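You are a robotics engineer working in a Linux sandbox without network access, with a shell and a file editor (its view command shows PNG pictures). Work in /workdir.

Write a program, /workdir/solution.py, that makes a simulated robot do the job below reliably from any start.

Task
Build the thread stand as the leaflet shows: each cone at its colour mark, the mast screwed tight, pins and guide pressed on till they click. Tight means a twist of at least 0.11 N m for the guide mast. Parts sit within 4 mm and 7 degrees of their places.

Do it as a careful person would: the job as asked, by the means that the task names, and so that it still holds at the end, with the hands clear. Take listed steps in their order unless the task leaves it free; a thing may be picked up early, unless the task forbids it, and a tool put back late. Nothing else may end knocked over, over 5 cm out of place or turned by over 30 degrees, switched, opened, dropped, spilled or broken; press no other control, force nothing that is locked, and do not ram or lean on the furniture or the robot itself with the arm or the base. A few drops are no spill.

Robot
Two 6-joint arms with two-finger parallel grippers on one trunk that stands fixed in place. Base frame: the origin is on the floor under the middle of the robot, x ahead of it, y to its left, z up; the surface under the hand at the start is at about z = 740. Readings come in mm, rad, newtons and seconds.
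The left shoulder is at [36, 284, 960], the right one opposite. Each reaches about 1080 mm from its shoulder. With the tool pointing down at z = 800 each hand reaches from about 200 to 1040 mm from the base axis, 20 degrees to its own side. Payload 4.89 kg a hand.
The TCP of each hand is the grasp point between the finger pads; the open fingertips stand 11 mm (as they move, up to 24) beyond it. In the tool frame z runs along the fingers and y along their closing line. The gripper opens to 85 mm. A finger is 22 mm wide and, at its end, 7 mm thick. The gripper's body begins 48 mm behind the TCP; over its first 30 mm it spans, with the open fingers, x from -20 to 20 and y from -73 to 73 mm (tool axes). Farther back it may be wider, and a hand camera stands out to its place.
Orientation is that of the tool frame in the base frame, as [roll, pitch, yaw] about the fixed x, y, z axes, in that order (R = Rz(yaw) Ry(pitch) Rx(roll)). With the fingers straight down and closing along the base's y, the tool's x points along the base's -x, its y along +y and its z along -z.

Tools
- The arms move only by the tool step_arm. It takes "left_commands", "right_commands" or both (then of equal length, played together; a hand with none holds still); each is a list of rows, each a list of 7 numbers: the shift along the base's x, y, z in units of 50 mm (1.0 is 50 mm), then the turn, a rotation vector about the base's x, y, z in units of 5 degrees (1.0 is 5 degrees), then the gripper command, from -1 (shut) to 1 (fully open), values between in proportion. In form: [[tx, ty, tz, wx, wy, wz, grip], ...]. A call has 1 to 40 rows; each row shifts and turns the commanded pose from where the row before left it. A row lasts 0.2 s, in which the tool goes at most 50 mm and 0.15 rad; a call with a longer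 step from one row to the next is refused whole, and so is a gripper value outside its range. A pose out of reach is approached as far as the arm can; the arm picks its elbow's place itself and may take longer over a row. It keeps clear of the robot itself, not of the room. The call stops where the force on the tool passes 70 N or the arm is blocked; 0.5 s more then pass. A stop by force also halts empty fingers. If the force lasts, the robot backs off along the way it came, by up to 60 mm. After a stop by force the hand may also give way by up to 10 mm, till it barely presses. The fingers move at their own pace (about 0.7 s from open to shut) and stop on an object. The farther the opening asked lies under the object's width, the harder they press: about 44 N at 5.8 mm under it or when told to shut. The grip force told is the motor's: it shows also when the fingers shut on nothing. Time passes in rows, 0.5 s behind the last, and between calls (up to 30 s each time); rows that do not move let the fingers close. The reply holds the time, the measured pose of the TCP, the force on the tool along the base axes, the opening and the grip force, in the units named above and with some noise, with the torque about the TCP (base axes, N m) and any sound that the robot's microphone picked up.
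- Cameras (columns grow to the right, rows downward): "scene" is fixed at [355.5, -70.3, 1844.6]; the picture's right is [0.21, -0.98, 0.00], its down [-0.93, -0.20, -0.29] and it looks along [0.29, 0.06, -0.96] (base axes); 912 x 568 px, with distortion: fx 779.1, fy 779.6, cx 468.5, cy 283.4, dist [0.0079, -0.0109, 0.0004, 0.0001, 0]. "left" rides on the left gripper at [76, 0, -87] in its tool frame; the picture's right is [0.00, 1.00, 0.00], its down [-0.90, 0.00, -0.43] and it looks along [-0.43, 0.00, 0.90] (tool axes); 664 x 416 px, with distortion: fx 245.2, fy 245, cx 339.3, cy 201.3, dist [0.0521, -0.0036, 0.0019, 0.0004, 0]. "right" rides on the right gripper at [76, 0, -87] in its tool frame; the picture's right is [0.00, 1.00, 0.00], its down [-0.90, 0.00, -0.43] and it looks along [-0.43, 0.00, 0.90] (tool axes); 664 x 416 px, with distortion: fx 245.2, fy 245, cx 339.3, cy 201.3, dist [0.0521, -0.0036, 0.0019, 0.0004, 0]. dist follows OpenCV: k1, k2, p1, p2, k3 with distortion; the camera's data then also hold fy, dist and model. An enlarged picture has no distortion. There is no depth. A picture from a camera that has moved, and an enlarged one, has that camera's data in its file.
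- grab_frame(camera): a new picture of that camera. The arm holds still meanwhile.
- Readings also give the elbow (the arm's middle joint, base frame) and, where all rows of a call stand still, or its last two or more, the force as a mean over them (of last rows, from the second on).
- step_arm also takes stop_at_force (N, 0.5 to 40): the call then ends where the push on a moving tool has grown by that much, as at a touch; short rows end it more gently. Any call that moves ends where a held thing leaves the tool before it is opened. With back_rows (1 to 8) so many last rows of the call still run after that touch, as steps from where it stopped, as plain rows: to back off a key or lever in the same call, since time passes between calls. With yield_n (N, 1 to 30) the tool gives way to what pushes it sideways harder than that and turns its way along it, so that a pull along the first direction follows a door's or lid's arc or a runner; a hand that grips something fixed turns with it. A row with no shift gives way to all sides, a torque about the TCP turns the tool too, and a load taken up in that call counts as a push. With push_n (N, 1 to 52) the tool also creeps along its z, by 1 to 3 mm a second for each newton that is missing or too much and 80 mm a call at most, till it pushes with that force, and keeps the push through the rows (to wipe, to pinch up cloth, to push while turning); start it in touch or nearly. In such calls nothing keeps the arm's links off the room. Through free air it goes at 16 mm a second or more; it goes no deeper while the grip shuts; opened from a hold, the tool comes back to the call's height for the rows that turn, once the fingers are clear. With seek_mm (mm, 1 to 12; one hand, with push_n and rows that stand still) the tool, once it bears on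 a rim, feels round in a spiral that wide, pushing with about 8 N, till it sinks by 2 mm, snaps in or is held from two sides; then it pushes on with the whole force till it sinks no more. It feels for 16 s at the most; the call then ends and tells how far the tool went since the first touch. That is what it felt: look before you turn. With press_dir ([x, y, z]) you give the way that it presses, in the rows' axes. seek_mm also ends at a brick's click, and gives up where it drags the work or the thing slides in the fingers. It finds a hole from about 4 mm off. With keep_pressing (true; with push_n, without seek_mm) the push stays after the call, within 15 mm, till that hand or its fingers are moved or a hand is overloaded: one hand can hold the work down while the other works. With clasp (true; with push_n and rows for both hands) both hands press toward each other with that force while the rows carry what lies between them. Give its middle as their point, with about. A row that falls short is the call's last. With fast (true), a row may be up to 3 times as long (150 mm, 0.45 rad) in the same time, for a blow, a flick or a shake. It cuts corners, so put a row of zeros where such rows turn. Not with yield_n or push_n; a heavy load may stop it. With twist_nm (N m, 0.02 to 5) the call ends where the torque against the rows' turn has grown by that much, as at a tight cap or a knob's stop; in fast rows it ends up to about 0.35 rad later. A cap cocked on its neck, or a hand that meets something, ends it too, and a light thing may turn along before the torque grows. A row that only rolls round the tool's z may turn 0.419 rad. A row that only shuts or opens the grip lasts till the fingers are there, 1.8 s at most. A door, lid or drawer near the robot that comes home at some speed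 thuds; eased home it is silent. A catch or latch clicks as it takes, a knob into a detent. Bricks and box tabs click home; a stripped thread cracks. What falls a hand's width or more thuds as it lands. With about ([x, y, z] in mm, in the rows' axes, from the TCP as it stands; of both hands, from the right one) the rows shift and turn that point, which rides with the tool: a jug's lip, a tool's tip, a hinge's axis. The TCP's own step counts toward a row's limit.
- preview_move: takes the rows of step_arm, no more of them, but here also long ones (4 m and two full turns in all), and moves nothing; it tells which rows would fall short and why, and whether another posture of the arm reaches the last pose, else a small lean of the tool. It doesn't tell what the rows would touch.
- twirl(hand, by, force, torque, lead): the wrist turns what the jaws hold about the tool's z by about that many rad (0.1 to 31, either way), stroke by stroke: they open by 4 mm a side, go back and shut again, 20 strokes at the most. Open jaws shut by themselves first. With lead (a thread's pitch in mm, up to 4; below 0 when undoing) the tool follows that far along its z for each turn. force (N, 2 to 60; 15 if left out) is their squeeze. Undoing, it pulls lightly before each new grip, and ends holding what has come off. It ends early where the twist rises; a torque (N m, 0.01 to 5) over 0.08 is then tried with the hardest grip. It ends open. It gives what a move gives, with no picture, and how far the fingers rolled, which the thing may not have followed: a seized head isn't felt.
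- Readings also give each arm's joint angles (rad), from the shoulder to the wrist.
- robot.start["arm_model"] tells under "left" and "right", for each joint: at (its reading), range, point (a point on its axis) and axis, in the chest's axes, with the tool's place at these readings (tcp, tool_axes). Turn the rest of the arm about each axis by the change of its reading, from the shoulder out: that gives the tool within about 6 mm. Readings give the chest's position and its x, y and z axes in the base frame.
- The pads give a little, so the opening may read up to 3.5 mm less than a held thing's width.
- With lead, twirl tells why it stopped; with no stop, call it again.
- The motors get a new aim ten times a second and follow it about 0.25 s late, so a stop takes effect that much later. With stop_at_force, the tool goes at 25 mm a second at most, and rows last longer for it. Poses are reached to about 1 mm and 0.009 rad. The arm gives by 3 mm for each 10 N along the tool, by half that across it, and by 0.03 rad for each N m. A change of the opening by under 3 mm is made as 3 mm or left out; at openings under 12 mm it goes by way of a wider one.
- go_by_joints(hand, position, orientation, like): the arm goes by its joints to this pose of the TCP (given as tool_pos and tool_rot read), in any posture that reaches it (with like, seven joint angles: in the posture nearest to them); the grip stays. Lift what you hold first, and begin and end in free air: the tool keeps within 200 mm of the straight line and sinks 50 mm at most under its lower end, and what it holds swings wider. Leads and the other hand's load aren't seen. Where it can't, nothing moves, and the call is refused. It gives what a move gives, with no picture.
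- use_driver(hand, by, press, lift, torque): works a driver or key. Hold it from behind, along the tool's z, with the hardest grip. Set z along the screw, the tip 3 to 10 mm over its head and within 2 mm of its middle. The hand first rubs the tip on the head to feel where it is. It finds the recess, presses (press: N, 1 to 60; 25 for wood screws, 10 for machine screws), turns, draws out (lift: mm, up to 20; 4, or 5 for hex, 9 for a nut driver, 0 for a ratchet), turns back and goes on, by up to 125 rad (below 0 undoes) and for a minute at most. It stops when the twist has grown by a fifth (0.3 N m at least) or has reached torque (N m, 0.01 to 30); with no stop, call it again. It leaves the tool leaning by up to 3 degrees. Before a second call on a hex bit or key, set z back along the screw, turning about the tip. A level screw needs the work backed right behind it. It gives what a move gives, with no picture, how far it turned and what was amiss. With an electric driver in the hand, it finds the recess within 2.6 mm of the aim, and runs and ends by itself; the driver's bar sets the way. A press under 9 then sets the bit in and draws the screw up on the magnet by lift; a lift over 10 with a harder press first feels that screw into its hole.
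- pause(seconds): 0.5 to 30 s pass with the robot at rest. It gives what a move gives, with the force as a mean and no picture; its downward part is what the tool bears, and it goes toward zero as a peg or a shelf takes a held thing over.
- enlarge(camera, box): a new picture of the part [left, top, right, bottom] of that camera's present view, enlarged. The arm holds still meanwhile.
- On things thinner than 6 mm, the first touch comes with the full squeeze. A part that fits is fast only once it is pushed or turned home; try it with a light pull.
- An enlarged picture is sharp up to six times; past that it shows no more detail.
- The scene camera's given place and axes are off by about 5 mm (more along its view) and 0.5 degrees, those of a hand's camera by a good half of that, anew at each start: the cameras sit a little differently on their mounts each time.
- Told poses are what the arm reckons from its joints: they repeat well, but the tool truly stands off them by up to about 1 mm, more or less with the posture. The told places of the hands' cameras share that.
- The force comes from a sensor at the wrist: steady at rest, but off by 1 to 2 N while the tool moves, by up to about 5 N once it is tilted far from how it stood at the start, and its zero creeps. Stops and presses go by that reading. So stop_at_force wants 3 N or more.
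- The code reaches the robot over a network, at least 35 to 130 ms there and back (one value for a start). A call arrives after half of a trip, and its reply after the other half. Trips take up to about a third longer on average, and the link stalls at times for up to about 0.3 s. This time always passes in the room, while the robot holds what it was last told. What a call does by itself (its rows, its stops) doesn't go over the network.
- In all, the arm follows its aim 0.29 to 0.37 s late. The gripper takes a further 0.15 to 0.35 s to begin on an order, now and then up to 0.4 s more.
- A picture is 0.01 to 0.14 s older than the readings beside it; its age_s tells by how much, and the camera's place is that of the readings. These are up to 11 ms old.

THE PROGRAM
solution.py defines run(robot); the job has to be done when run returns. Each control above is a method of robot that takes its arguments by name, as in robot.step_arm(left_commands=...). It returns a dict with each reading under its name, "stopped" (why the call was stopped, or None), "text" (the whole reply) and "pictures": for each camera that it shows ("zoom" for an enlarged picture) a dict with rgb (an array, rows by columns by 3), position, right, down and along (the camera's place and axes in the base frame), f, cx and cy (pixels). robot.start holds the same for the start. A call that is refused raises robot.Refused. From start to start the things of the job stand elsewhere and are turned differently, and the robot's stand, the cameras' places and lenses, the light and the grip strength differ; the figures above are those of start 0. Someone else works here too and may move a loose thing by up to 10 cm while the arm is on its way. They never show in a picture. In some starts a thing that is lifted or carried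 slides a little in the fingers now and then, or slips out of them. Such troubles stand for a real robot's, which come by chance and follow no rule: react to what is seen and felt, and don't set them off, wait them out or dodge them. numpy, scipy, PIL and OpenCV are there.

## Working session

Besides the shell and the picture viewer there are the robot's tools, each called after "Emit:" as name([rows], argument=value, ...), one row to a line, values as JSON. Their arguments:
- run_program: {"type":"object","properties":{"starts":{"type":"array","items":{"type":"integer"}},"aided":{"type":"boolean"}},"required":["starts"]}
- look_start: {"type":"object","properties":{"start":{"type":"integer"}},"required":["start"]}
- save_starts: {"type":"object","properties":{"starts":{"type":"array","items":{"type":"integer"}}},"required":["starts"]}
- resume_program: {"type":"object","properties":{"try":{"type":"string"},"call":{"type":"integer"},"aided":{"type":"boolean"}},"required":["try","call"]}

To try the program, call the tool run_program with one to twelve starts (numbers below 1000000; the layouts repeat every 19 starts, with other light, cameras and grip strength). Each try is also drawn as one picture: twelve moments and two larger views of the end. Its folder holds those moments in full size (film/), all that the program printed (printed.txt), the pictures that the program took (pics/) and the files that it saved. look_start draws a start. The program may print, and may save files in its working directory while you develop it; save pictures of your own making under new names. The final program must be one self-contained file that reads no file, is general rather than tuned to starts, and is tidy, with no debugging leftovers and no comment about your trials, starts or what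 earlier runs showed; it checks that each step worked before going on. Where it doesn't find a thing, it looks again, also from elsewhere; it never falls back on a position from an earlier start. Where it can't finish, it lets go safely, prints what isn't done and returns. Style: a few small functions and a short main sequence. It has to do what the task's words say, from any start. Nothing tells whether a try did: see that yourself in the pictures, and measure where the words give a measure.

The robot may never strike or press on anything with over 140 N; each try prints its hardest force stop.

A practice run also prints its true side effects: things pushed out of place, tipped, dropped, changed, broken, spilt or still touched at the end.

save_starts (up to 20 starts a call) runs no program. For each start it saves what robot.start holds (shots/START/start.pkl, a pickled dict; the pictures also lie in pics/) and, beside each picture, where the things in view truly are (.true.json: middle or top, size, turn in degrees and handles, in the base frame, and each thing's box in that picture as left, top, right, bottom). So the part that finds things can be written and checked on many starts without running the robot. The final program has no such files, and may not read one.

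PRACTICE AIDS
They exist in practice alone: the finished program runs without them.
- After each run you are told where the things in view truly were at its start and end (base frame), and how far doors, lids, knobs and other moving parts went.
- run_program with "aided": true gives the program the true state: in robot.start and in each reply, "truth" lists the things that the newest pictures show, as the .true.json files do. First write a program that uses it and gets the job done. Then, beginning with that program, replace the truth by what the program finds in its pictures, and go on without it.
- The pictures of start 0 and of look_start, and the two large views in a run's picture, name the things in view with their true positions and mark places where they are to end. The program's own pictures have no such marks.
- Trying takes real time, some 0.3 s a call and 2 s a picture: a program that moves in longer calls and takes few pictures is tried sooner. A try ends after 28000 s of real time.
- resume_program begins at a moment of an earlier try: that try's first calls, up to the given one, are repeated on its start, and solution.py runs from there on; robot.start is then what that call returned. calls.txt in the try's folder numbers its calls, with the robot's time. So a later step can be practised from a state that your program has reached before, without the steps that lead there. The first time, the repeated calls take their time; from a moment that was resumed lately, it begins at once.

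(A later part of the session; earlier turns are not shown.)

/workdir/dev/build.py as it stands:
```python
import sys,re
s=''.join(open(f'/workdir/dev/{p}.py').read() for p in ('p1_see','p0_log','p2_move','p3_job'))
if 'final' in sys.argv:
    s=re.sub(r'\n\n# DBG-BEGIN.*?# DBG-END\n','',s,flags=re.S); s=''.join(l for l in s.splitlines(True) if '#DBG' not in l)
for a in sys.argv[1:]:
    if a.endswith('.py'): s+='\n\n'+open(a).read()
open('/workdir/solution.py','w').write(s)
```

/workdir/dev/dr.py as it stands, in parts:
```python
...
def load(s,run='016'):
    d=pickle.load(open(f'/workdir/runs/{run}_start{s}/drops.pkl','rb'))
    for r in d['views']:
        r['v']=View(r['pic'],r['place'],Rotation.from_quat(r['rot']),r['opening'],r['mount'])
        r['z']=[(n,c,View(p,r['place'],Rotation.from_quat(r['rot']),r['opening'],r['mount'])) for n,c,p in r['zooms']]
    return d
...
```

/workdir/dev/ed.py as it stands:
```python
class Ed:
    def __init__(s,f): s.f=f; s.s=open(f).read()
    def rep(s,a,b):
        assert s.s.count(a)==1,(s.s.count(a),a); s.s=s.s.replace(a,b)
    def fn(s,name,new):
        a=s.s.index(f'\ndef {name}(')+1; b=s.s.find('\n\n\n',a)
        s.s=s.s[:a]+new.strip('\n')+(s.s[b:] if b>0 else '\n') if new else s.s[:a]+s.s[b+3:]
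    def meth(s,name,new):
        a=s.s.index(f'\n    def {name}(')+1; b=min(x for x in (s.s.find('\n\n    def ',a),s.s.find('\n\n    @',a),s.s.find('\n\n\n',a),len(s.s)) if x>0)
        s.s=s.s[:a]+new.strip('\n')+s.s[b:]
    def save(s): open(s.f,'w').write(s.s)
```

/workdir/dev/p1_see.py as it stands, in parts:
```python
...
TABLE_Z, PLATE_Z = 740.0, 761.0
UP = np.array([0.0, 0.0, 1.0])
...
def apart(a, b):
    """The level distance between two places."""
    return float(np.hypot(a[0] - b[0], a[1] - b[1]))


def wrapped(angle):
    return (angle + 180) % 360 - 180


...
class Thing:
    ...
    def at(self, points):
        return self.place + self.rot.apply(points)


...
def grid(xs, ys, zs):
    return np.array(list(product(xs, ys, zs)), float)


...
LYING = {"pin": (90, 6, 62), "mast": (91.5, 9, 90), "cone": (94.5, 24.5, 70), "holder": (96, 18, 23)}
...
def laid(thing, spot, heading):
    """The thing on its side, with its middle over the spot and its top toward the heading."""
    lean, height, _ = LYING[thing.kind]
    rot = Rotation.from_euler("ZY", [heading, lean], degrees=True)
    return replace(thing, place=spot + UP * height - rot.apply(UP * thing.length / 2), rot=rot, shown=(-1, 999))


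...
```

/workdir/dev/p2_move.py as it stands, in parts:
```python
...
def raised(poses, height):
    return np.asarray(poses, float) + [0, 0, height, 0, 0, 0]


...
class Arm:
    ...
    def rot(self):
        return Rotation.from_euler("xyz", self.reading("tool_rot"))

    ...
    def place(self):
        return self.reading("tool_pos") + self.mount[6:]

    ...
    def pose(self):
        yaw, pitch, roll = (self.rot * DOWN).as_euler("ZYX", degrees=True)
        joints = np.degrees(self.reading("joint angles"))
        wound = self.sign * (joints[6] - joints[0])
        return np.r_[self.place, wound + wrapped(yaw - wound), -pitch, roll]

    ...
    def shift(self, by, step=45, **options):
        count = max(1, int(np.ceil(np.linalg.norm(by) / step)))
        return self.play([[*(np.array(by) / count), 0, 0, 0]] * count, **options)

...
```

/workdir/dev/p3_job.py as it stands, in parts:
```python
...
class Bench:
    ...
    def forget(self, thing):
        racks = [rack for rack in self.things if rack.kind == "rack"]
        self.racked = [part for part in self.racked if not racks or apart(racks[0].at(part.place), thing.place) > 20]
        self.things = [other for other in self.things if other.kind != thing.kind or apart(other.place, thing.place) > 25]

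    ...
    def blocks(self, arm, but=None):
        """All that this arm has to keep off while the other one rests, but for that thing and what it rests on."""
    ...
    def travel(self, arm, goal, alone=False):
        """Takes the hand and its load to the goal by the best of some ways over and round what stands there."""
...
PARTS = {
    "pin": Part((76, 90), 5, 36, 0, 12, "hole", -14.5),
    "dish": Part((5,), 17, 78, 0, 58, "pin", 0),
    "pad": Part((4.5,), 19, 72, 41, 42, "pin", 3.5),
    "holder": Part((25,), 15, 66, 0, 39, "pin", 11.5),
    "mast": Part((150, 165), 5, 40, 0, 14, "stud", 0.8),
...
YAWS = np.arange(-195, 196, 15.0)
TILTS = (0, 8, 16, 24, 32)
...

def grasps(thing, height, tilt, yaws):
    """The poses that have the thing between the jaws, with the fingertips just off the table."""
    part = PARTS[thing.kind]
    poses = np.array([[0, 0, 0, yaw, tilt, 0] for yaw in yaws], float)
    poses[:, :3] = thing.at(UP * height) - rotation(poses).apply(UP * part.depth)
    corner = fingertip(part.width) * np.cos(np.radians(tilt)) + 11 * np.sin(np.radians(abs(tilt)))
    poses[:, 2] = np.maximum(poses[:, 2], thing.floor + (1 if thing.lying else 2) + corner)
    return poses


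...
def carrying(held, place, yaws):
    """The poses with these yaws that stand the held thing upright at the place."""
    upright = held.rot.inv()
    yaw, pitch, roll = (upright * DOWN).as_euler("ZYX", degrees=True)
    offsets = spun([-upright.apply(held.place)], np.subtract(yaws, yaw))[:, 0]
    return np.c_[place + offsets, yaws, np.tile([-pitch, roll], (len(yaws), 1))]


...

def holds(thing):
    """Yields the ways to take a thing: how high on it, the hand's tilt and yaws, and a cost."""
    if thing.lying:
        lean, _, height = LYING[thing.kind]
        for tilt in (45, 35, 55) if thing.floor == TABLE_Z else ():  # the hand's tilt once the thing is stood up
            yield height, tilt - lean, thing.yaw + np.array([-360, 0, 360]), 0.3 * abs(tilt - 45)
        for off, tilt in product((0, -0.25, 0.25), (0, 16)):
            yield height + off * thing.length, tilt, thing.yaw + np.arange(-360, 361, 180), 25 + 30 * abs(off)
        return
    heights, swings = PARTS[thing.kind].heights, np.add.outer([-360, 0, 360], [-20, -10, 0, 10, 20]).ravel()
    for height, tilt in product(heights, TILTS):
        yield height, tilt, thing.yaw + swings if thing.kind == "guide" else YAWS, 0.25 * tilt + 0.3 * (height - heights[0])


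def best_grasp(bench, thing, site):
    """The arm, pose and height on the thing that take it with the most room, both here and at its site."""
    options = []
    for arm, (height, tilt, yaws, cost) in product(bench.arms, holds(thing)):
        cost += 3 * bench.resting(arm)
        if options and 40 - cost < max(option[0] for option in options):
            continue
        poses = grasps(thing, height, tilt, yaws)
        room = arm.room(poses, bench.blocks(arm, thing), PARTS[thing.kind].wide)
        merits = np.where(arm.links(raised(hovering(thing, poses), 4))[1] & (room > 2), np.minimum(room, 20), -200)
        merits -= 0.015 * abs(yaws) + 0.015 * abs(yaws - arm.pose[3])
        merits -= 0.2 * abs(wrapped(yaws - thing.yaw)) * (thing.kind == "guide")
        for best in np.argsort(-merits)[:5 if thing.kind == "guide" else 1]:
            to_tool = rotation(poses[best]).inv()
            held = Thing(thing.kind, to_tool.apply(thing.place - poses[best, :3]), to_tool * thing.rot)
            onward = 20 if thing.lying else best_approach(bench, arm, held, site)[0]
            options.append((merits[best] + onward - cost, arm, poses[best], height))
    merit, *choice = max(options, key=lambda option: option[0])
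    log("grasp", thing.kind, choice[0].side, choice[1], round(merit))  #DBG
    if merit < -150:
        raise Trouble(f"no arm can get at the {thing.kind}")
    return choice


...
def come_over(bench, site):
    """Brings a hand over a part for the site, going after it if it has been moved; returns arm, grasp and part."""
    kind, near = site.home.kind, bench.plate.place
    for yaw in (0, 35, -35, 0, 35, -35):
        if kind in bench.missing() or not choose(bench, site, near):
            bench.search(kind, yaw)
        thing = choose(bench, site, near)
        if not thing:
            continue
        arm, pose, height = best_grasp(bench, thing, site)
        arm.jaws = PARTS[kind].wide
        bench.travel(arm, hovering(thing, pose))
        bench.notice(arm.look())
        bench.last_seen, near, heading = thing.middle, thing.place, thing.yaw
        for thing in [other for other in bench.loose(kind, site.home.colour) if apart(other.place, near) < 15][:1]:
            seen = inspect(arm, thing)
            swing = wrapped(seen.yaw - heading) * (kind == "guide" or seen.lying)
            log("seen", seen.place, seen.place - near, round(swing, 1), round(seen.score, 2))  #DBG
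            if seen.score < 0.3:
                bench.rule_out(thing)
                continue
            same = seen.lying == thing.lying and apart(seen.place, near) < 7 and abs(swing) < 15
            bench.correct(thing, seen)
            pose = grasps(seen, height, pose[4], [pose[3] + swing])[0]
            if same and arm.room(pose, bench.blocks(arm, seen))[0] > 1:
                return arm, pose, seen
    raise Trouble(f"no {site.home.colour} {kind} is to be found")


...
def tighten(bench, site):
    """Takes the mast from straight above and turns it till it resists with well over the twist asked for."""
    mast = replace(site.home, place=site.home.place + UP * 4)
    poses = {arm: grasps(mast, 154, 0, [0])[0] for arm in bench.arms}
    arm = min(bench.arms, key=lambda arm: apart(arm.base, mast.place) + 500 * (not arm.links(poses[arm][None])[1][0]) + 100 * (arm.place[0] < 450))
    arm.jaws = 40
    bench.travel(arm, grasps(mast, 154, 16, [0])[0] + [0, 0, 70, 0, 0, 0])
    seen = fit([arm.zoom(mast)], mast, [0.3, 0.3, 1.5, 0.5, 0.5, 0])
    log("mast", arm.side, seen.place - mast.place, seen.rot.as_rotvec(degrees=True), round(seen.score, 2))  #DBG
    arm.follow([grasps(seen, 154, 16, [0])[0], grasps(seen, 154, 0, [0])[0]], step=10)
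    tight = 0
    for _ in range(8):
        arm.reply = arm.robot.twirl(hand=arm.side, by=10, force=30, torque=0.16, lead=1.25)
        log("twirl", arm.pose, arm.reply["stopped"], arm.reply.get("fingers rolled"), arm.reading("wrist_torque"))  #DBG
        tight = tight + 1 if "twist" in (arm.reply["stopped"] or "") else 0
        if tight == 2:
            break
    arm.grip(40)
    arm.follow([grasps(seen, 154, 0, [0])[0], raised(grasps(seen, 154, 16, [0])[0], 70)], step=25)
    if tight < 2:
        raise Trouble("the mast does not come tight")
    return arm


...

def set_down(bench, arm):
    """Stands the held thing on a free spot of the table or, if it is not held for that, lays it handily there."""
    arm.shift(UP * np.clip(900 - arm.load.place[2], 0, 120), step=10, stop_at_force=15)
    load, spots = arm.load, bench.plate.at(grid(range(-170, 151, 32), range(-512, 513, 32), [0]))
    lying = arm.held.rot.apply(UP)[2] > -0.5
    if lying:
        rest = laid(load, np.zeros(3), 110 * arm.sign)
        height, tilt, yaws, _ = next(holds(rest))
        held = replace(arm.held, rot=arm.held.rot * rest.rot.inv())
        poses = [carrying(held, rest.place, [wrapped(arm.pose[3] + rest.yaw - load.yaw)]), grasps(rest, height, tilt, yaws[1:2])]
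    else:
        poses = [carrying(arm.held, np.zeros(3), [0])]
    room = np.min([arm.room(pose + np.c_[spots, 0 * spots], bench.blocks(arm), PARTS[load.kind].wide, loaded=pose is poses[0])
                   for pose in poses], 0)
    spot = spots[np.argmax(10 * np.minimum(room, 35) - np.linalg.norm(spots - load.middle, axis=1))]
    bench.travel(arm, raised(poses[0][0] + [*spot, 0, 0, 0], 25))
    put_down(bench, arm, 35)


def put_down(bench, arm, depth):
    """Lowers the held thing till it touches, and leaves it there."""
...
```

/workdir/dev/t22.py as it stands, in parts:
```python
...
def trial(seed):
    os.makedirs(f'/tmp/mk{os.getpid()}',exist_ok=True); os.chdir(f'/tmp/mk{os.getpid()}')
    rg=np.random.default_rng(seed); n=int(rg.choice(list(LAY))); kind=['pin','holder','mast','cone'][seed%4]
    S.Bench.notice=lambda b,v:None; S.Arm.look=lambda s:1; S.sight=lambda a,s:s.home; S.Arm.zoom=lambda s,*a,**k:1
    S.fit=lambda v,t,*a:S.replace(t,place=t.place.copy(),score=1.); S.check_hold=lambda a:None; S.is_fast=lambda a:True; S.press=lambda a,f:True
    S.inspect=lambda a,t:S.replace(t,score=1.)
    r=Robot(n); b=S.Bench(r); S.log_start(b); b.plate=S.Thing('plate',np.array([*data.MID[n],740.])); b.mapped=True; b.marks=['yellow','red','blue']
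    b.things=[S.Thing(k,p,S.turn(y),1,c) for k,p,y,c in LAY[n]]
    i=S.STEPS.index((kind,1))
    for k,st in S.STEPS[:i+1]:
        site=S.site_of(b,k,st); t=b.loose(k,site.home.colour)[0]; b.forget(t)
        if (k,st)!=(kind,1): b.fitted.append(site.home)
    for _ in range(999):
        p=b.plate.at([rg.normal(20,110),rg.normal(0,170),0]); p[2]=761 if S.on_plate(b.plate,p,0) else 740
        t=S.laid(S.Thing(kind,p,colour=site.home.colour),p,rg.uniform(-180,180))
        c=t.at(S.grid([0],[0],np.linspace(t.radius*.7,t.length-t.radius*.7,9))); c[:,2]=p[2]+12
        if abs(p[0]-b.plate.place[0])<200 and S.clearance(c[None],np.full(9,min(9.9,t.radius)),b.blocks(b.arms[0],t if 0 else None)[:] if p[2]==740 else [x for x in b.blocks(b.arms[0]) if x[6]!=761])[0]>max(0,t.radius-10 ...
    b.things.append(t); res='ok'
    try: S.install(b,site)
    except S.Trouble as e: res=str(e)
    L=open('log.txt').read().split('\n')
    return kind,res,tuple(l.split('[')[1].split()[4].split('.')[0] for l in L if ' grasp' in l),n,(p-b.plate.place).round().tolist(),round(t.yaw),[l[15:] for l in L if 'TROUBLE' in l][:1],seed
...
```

```bash
cd /workdir/dev && python3 -c "
import pickle,collections
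L=pickle.load(open('lay.pkl','rb'))
for n in L: print(n,dict(collections.Counter(k+c[:1] for k,p,y,c in L[n])))"
```

```text
0 {'pad': 3, 'leaflet': 1, 'holder': 3, 'coner': 1, 'dish': 3, 'coney': 1, 'coneb': 1, 'rack': 1, 'guide': 1}
1 {'rack': 1, 'leaflet': 1, 'pad': 3, 'guide': 1, 'coner': 1, 'coney': 1, 'dish': 3, 'holder': 3, 'coneb': 1}
2 {'pad': 3, 'rack': 1, 'leaflet': 1, 'coner': 1, 'coneb': 1, 'holder': 3, 'coney': 1, 'dish': 3, 'guide': 1}
3 {'rack': 1, 'dish': 3, 'leaflet': 1, 'holder': 3, 'coneb': 1, 'coney': 1, 'coner': 1, 'pad': 3, 'guide': 1}
4 {'pad': 3, 'rack': 1, 'leaflet': 1, 'coney': 1, 'guide': 1, 'coner': 1, 'holder': 3, 'coneb': 1, 'dish': 3}
5 {'dish': 3, 'pad': 3, 'leaflet': 1, 'holder': 3, 'coner': 1, 'coneb': 1, 'coney': 1, 'rack': 1, 'guide': 1}
6 {'dish': 3, 'pad': 3, 'rack': 1, 'leaflet': 1, 'coner': 1, 'coney': 1, 'holder': 3, 'coneb': 1, 'guide': 1}
7 {'dish': 3, 'pad': 3, 'rack': 1, 'leaflet': 1, 'guide': 1, 'coneb': 1, 'coney': 1, 'coner': 1, 'holder': 3}
8 {'pad': 3, 'dish': 3, 'rack': 1, 'leaflet': 1, 'coner': 1, 'coney': 1, 'coneb': 1, 'holder': 3, 'guide': 1}
9 {'dish': 3, 'pad': 3, 'rack': 1, 'leaflet': 1, 'holder': 3, 'coner': 1, 'coney': 1, 'coneb': 1, 'guide': 1}
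10 {'dish': 3, 'rack': 1, 'leaflet': 1, 'coneb': 1, 'holder': 2, 'coner': 1, 'coney': 1, 'pad': 3, 'guide': 1}
12 {'rack': 1, 'leaflet': 1, 'guide': 1, 'holder': 3, 'coner': 1, 'coney': 1, 'coneb': 1, 'dish': 3, 'pad': 3}
```

```bash
cd /workdir/dev && sed -i 's/rg.choice(list(LAY))/rg.choice([n for n in LAY if n!=10])/' t22.py && OMP_NUM_THREADS=1 python3 t22.py 240 2>&1 | tail -30 | cut -c1-600
```

```text
Counter({('cone', 'ok', 2): 42, ('mast', 'ok', 2): 39, ('pin', 'ok', 3): 38, ('holder', 'ok', 3): 26, ('holder', 'ok', 2): 20, ('mast', 'ok', 3): 19, ('pin', 'ok', 2): 19, ('cone', 'ok', 3): 14, ('holder', 'no arm can get at the holder', 10): 9, ('cone', 'no arm can get at the cone', 10): 4, ('holder', 'no clear way', 1): 3, ('holder', 'the holder cannot be stood up', 10): 2, ('pin', 'no arm can get at the pin', 10): 2, ('pin', 'the pin cannot be stood up', 10): 1, ('mast', 'the mast cannot be stood up', 10): 1, ('mast', 'no clear way', 2): 1})
holder no arm can get at th ('-51', '-51', '-51', '-51') 5 [120.0, 76.0, 0.0] 118 ['no arm can get at the holder'] 1
cone no arm can get at th ('-49', '-49', '-49', '-49') 8 [-53.0, -179.0, 0.0] 164 ['no arm can get at the cone'] 3
cone no arm can get at th ('-49', '-49', '-49', '-49') 12 [167.0, -84.0, 0.0] -12 ['no arm can get at the cone'] 7
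holder no clear way ('-51',) 5 [-39.0, 379.0, 0.0] -99 ['no clear way'] 25
holder the holder cannot be ('16', '0', '0', '0') 1 [-30.0, -223.0, 0.0] 73 [] 37
holder no arm can get at th ('-51', '-51', '-51', '-51') 12 [-5.0, -169.0, 0.0] -11 ['no arm can get at the holder'] 45
pin the pin cannot be st ('0', '0', '0', '0') 1 [38.0, -173.0, 0.0] 32 [] 48
mast the mast cannot be s ('16', '0', '0', '0') 5 [30.0, -359.0, 0.0] -105 [] 58
mast no clear way ('16', '-46') 2 [39.0, -215.0, 0.0] 154 ['no clear way'] 74
cone no arm can get at th ('-49', '-49', '-49', '-49') 1 [163.0, 1.0, 0.0] -8 ['no arm can get at the cone'] 79
holder no arm can get at th ('-51', '-51', '-51', '-51') 9 [-10.0, 183.0, 0.0] -173 ['no arm can get at the holder'] 89
holder no clear way ('-41',) 6 [143.0, 0.0, 0.0] -61 ['no clear way'] 109
holder the holder cannot be ('16', '0', '0', '0') 1 [120.0, -230.0, 0.0] -50 [] 117
holder no arm can get at th ('-51', '-51', '-51', '-51') 4 [136.0, -89.0, 0.0] 100 ['no arm can get at the holder'] 141
cone no arm can get at th ('-49', '-49', '-49', '-49') 12 [174.0, 9.0, 0.0] 56 ['no arm can get at the cone'] 143
holder no arm can get at th ('-51', '-51', '-51', '-51') 3 [-32.0, -170.0, 0.0] -4 ['no arm can get at the holder'] 149
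holder no arm can get at th ('-51', '-51', '-51', '-51') 0 [-93.0, -44.0, 0.0] -110 ['no arm can get at the holder'] 157
holder no arm can get at th ('-51', '-51', '-51', '-51') 12 [-109.0, -136.0, 0.0] 105 ['no arm can get at the holder'] 161
holder no clear way ('-41',) 7 [-120.0, -227.0, 0.0] 37 ['no clear way'] 181
pin no arm can get at th ('-45', '-45', '-45', '-45') 2 [-53.0, 146.0, 0.0] 38 ['no arm can get at the pin'] 196
holder no arm can get at th ('-51', '-51', '-51', '-51') 3 [129.0, 5.0, 0.0] -72 ['no arm can get at the holder'] 221
holder no arm can get at th ('-51', '-51', '-51', '-51') 1 [-21.0, 172.0, 0.0] -175 ['no arm can get at the holder'] 233
pin no arm can get at th ('-45', '-45', '-45', '-45') 5 [196.0, 50.0, 0.0] 84 ['no arm can get at the pin'] 236
```

```bash
cd /workdir/dev && python3 - <<'E'
from ed import Ed
e=Ed('p3_job.py')
e.rep('''def grasps(thing, height, tilt, yaws):
    """The poses that have the thing between the jaws, with the fingertips just off the table."""''','''def grasps(thing, point, tilt, yaws):
    """The poses that have this point of the thing between the jaws, with the fingertips clear of what it rests on."""''')
e.rep("poses[:, :3] = thing.at(UP * height) - rotation","poses[:, :3] = thing.at(point) - rotation")
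e.fn('holds','''def holds(thing):
    """Yields the ways to take a thing: the point of it, the hand's tilt and yaws, and a cost."""
    if thing.lying:
        lean, _, height = LYING[thing.kind]
        leans = (45, 35) if thing.kind == "holder" else (45, 35, 55)  # the hand's, once the thing is stood up
        for then, aside in product(leans if thing.floor == TABLE_Z else (), (0, -8, 8)):
            yield [0, aside, height], then - lean, thing.yaw + np.array([-360, 0, 360]), 0.3 * abs(then - 45) + abs(aside)
        for aside, off, tilt in product((0, -10, 10, -21, 21), (0, -0.2, 0.2), (0, 16)):
            yield ([0, aside, height + off * thing.length], tilt, thing.yaw + np.arange(-360, 361, 180),
                   25 + 30 * abs(off) + 0.08 * aside ** 2)
        return
    heights, swings = PARTS[thing.kind].heights, np.add.outer([-360, 0, 360], [-20, -10, 0, 10, 20]).ravel()
    yaws = thing.yaw + swings if thing.kind == "guide" else YAWS
    for height, tilt in product(heights, TILTS):
        yield UP * height, tilt, yaws, 0.25 * tilt + 0.3 * (height - heights[0])''')
e.rep("pose and height on the thing","pose and point of the thing")
e.rep("for arm, (height, tilt, yaws, cost) in product","for arm, (point, tilt, yaws, cost) in product")
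e.rep("poses = grasps(thing, height, tilt, yaws)","poses = grasps(thing, point, tilt, yaws)")
e.rep("arm, poses[best], height))","arm, poses[best], point))")
e.rep("arm, pose, height = best_grasp","arm, pose, point = best_grasp")
e.rep("pose = grasps(seen, height, pose[4]","pose = grasps(seen, point, pose[4]")
e.s=e.s.replace("grasps(mast, 154,","grasps(mast, UP * 154,").replace("grasps(seen, 154,","grasps(seen, UP * 154,")
e.fn('set_down','''def set_down(bench, arm):
    """Stands the held thing on a free spot of the table or, if it is not held for that, lays it handily there."""
    arm.shift(UP * np.clip(900 - arm.load.place[2], 0, 120), step=10, stop_at_force=15)
    load, middle = arm.load, bench.plate.place
    poses = [carrying(arm.held, middle, [0])] if arm.held.rot.apply(UP)[2] < -0.5 else []
    if not poses:
        rest = laid(load, middle, 110 * arm.sign)
        held, yaw = replace(arm.held, rot=arm.held.rot * rest.rot.inv()), wrapped(arm.pose[3] + rest.yaw - load.yaw)
        poses = [carrying(held, rest.place, [yaw]), grasps(rest, *next(holds(rest))[:2], [rest.yaw])]
    shifts = np.pad(grid(range(-170, 151, 32), range(-512, 513, 32), [0]), ((0, 0), (0, 3)))
    room = [arm.room(pose + shifts, bench.blocks(arm), PARTS[load.kind].wide, pose is poses[0], table=False) for pose in poses]
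    merits = 10 * np.minimum(np.min(room, 0), 35) - np.linalg.norm(middle + shifts[:, :3] - load.middle, axis=1)
    bench.travel(arm, raised(poses[0][0] + shifts[merits.argmax()], 25))
    put_down(bench, arm, 35)''')
e.rep('''self.racked = [part for part in self.racked if not racks or apart(racks[0].at(part.place), thing.place) > 20]''','''self.racked = [part for part in self.racked if all(apart(rack.at(part.place), thing.place) > 20 or thing.lying for rack in racks)]''')
e.s=e.s.replace(", pose is poses[0], table=False)",", pose is poses[0])")
e.save()
E
python3 build.py; OMP_NUM_THREADS=1 python3 t22.py 240 2>&1 | tail -30 | cut -c1-600
```

```text
Counter({('cone', 'ok', 2): 44, ('mast', 'ok', 2): 42, ('pin', 'ok', 3): 35, ('holder', 'ok', 3): 35, ('holder', 'ok', 2): 23, ('pin', 'ok', 2): 22, ('mast', 'ok', 3): 18, ('cone', 'ok', 3): 13, ('cone', 'no arm can get at the cone', 10): 3, ('pin', 'no clear way', 2): 3, ('holder', 'no clear way', 1): 1, ('holder', 'no arm can get at the holder', 10): 1})
cone no arm can get at th ('-49', '-49', '-49', '-49') 12 [167.0, -84.0, 0.0] -12 ['no arm can get at the cone'] 7
pin no clear way ('0', '-45') 9 [66.0, -83.0, 21.0] -144 ['no clear way'] 20
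holder no clear way ('-51',) 5 [-39.0, 379.0, 0.0] -99 ['no clear way'] 25
cone no arm can get at th ('-49', '-49', '-49', '-49') 1 [163.0, 1.0, 0.0] -8 ['no arm can get at the cone'] 79
pin no clear way ('16', '-45') 9 [-114.0, 41.0, 0.0] 176 ['no clear way'] 124
cone no arm can get at th ('-49', '-49', '-49', '-49') 12 [174.0, 9.0, 0.0] 56 ['no arm can get at the cone'] 143
holder no arm can get at th ('-51', '-51', '-51', '-51') 12 [-109.0, -136.0, 0.0] 105 ['no arm can get at the holder'] 161
pin no clear way ('0', '-45') 9 [13.0, -116.0, 21.0] -141 ['no clear way'] 224
```

```bash
cd /workdir; ls; ls dev; wc -l dev/p*.py; ls runs | tail -20
```

```text
dev
pics
runs
shots
solution.py
start0
view
C.pkl
a1.py
a2.py
a3.py
a4.py
a5.py
base.py
build.py
cam.py
data.py
dr.py
e1.py
e2.py
e3.py
e4.py
e5.py
ed.py
fits.py
lay.pkl
lay.py
log.txt
mock.py
mont.py
off.py
p0_log.py
p1_see.py
p2_move.py
p3_job.py
q0.npy
sm.py
t1.py
t10.py
t11.py
t12.py
t13.py
t14.py
t15.py
t16.py
t17.py
t18.py
t19.py
t2.py
t20.py
t21.py
t22.py
t3.py
t4.py
t5.py
t6.py
t7.py
t8.py
t9.py
x1.py
x2.py
x3.py
   54 dev/p0_log.py
  497 dev/p1_see.py
  168 dev/p2_move.py
  733 dev/p3_job.py
 1452 total
014_start4
014_start5
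015_start10
015_start11
015_start13
015_start14
015_start15
015_start16
015_start17
015_start18
015_start6
015_start7
015_start8
015_start9
016_start0
016_start10
016_start15
016_start3
016_start7
016_start9
```

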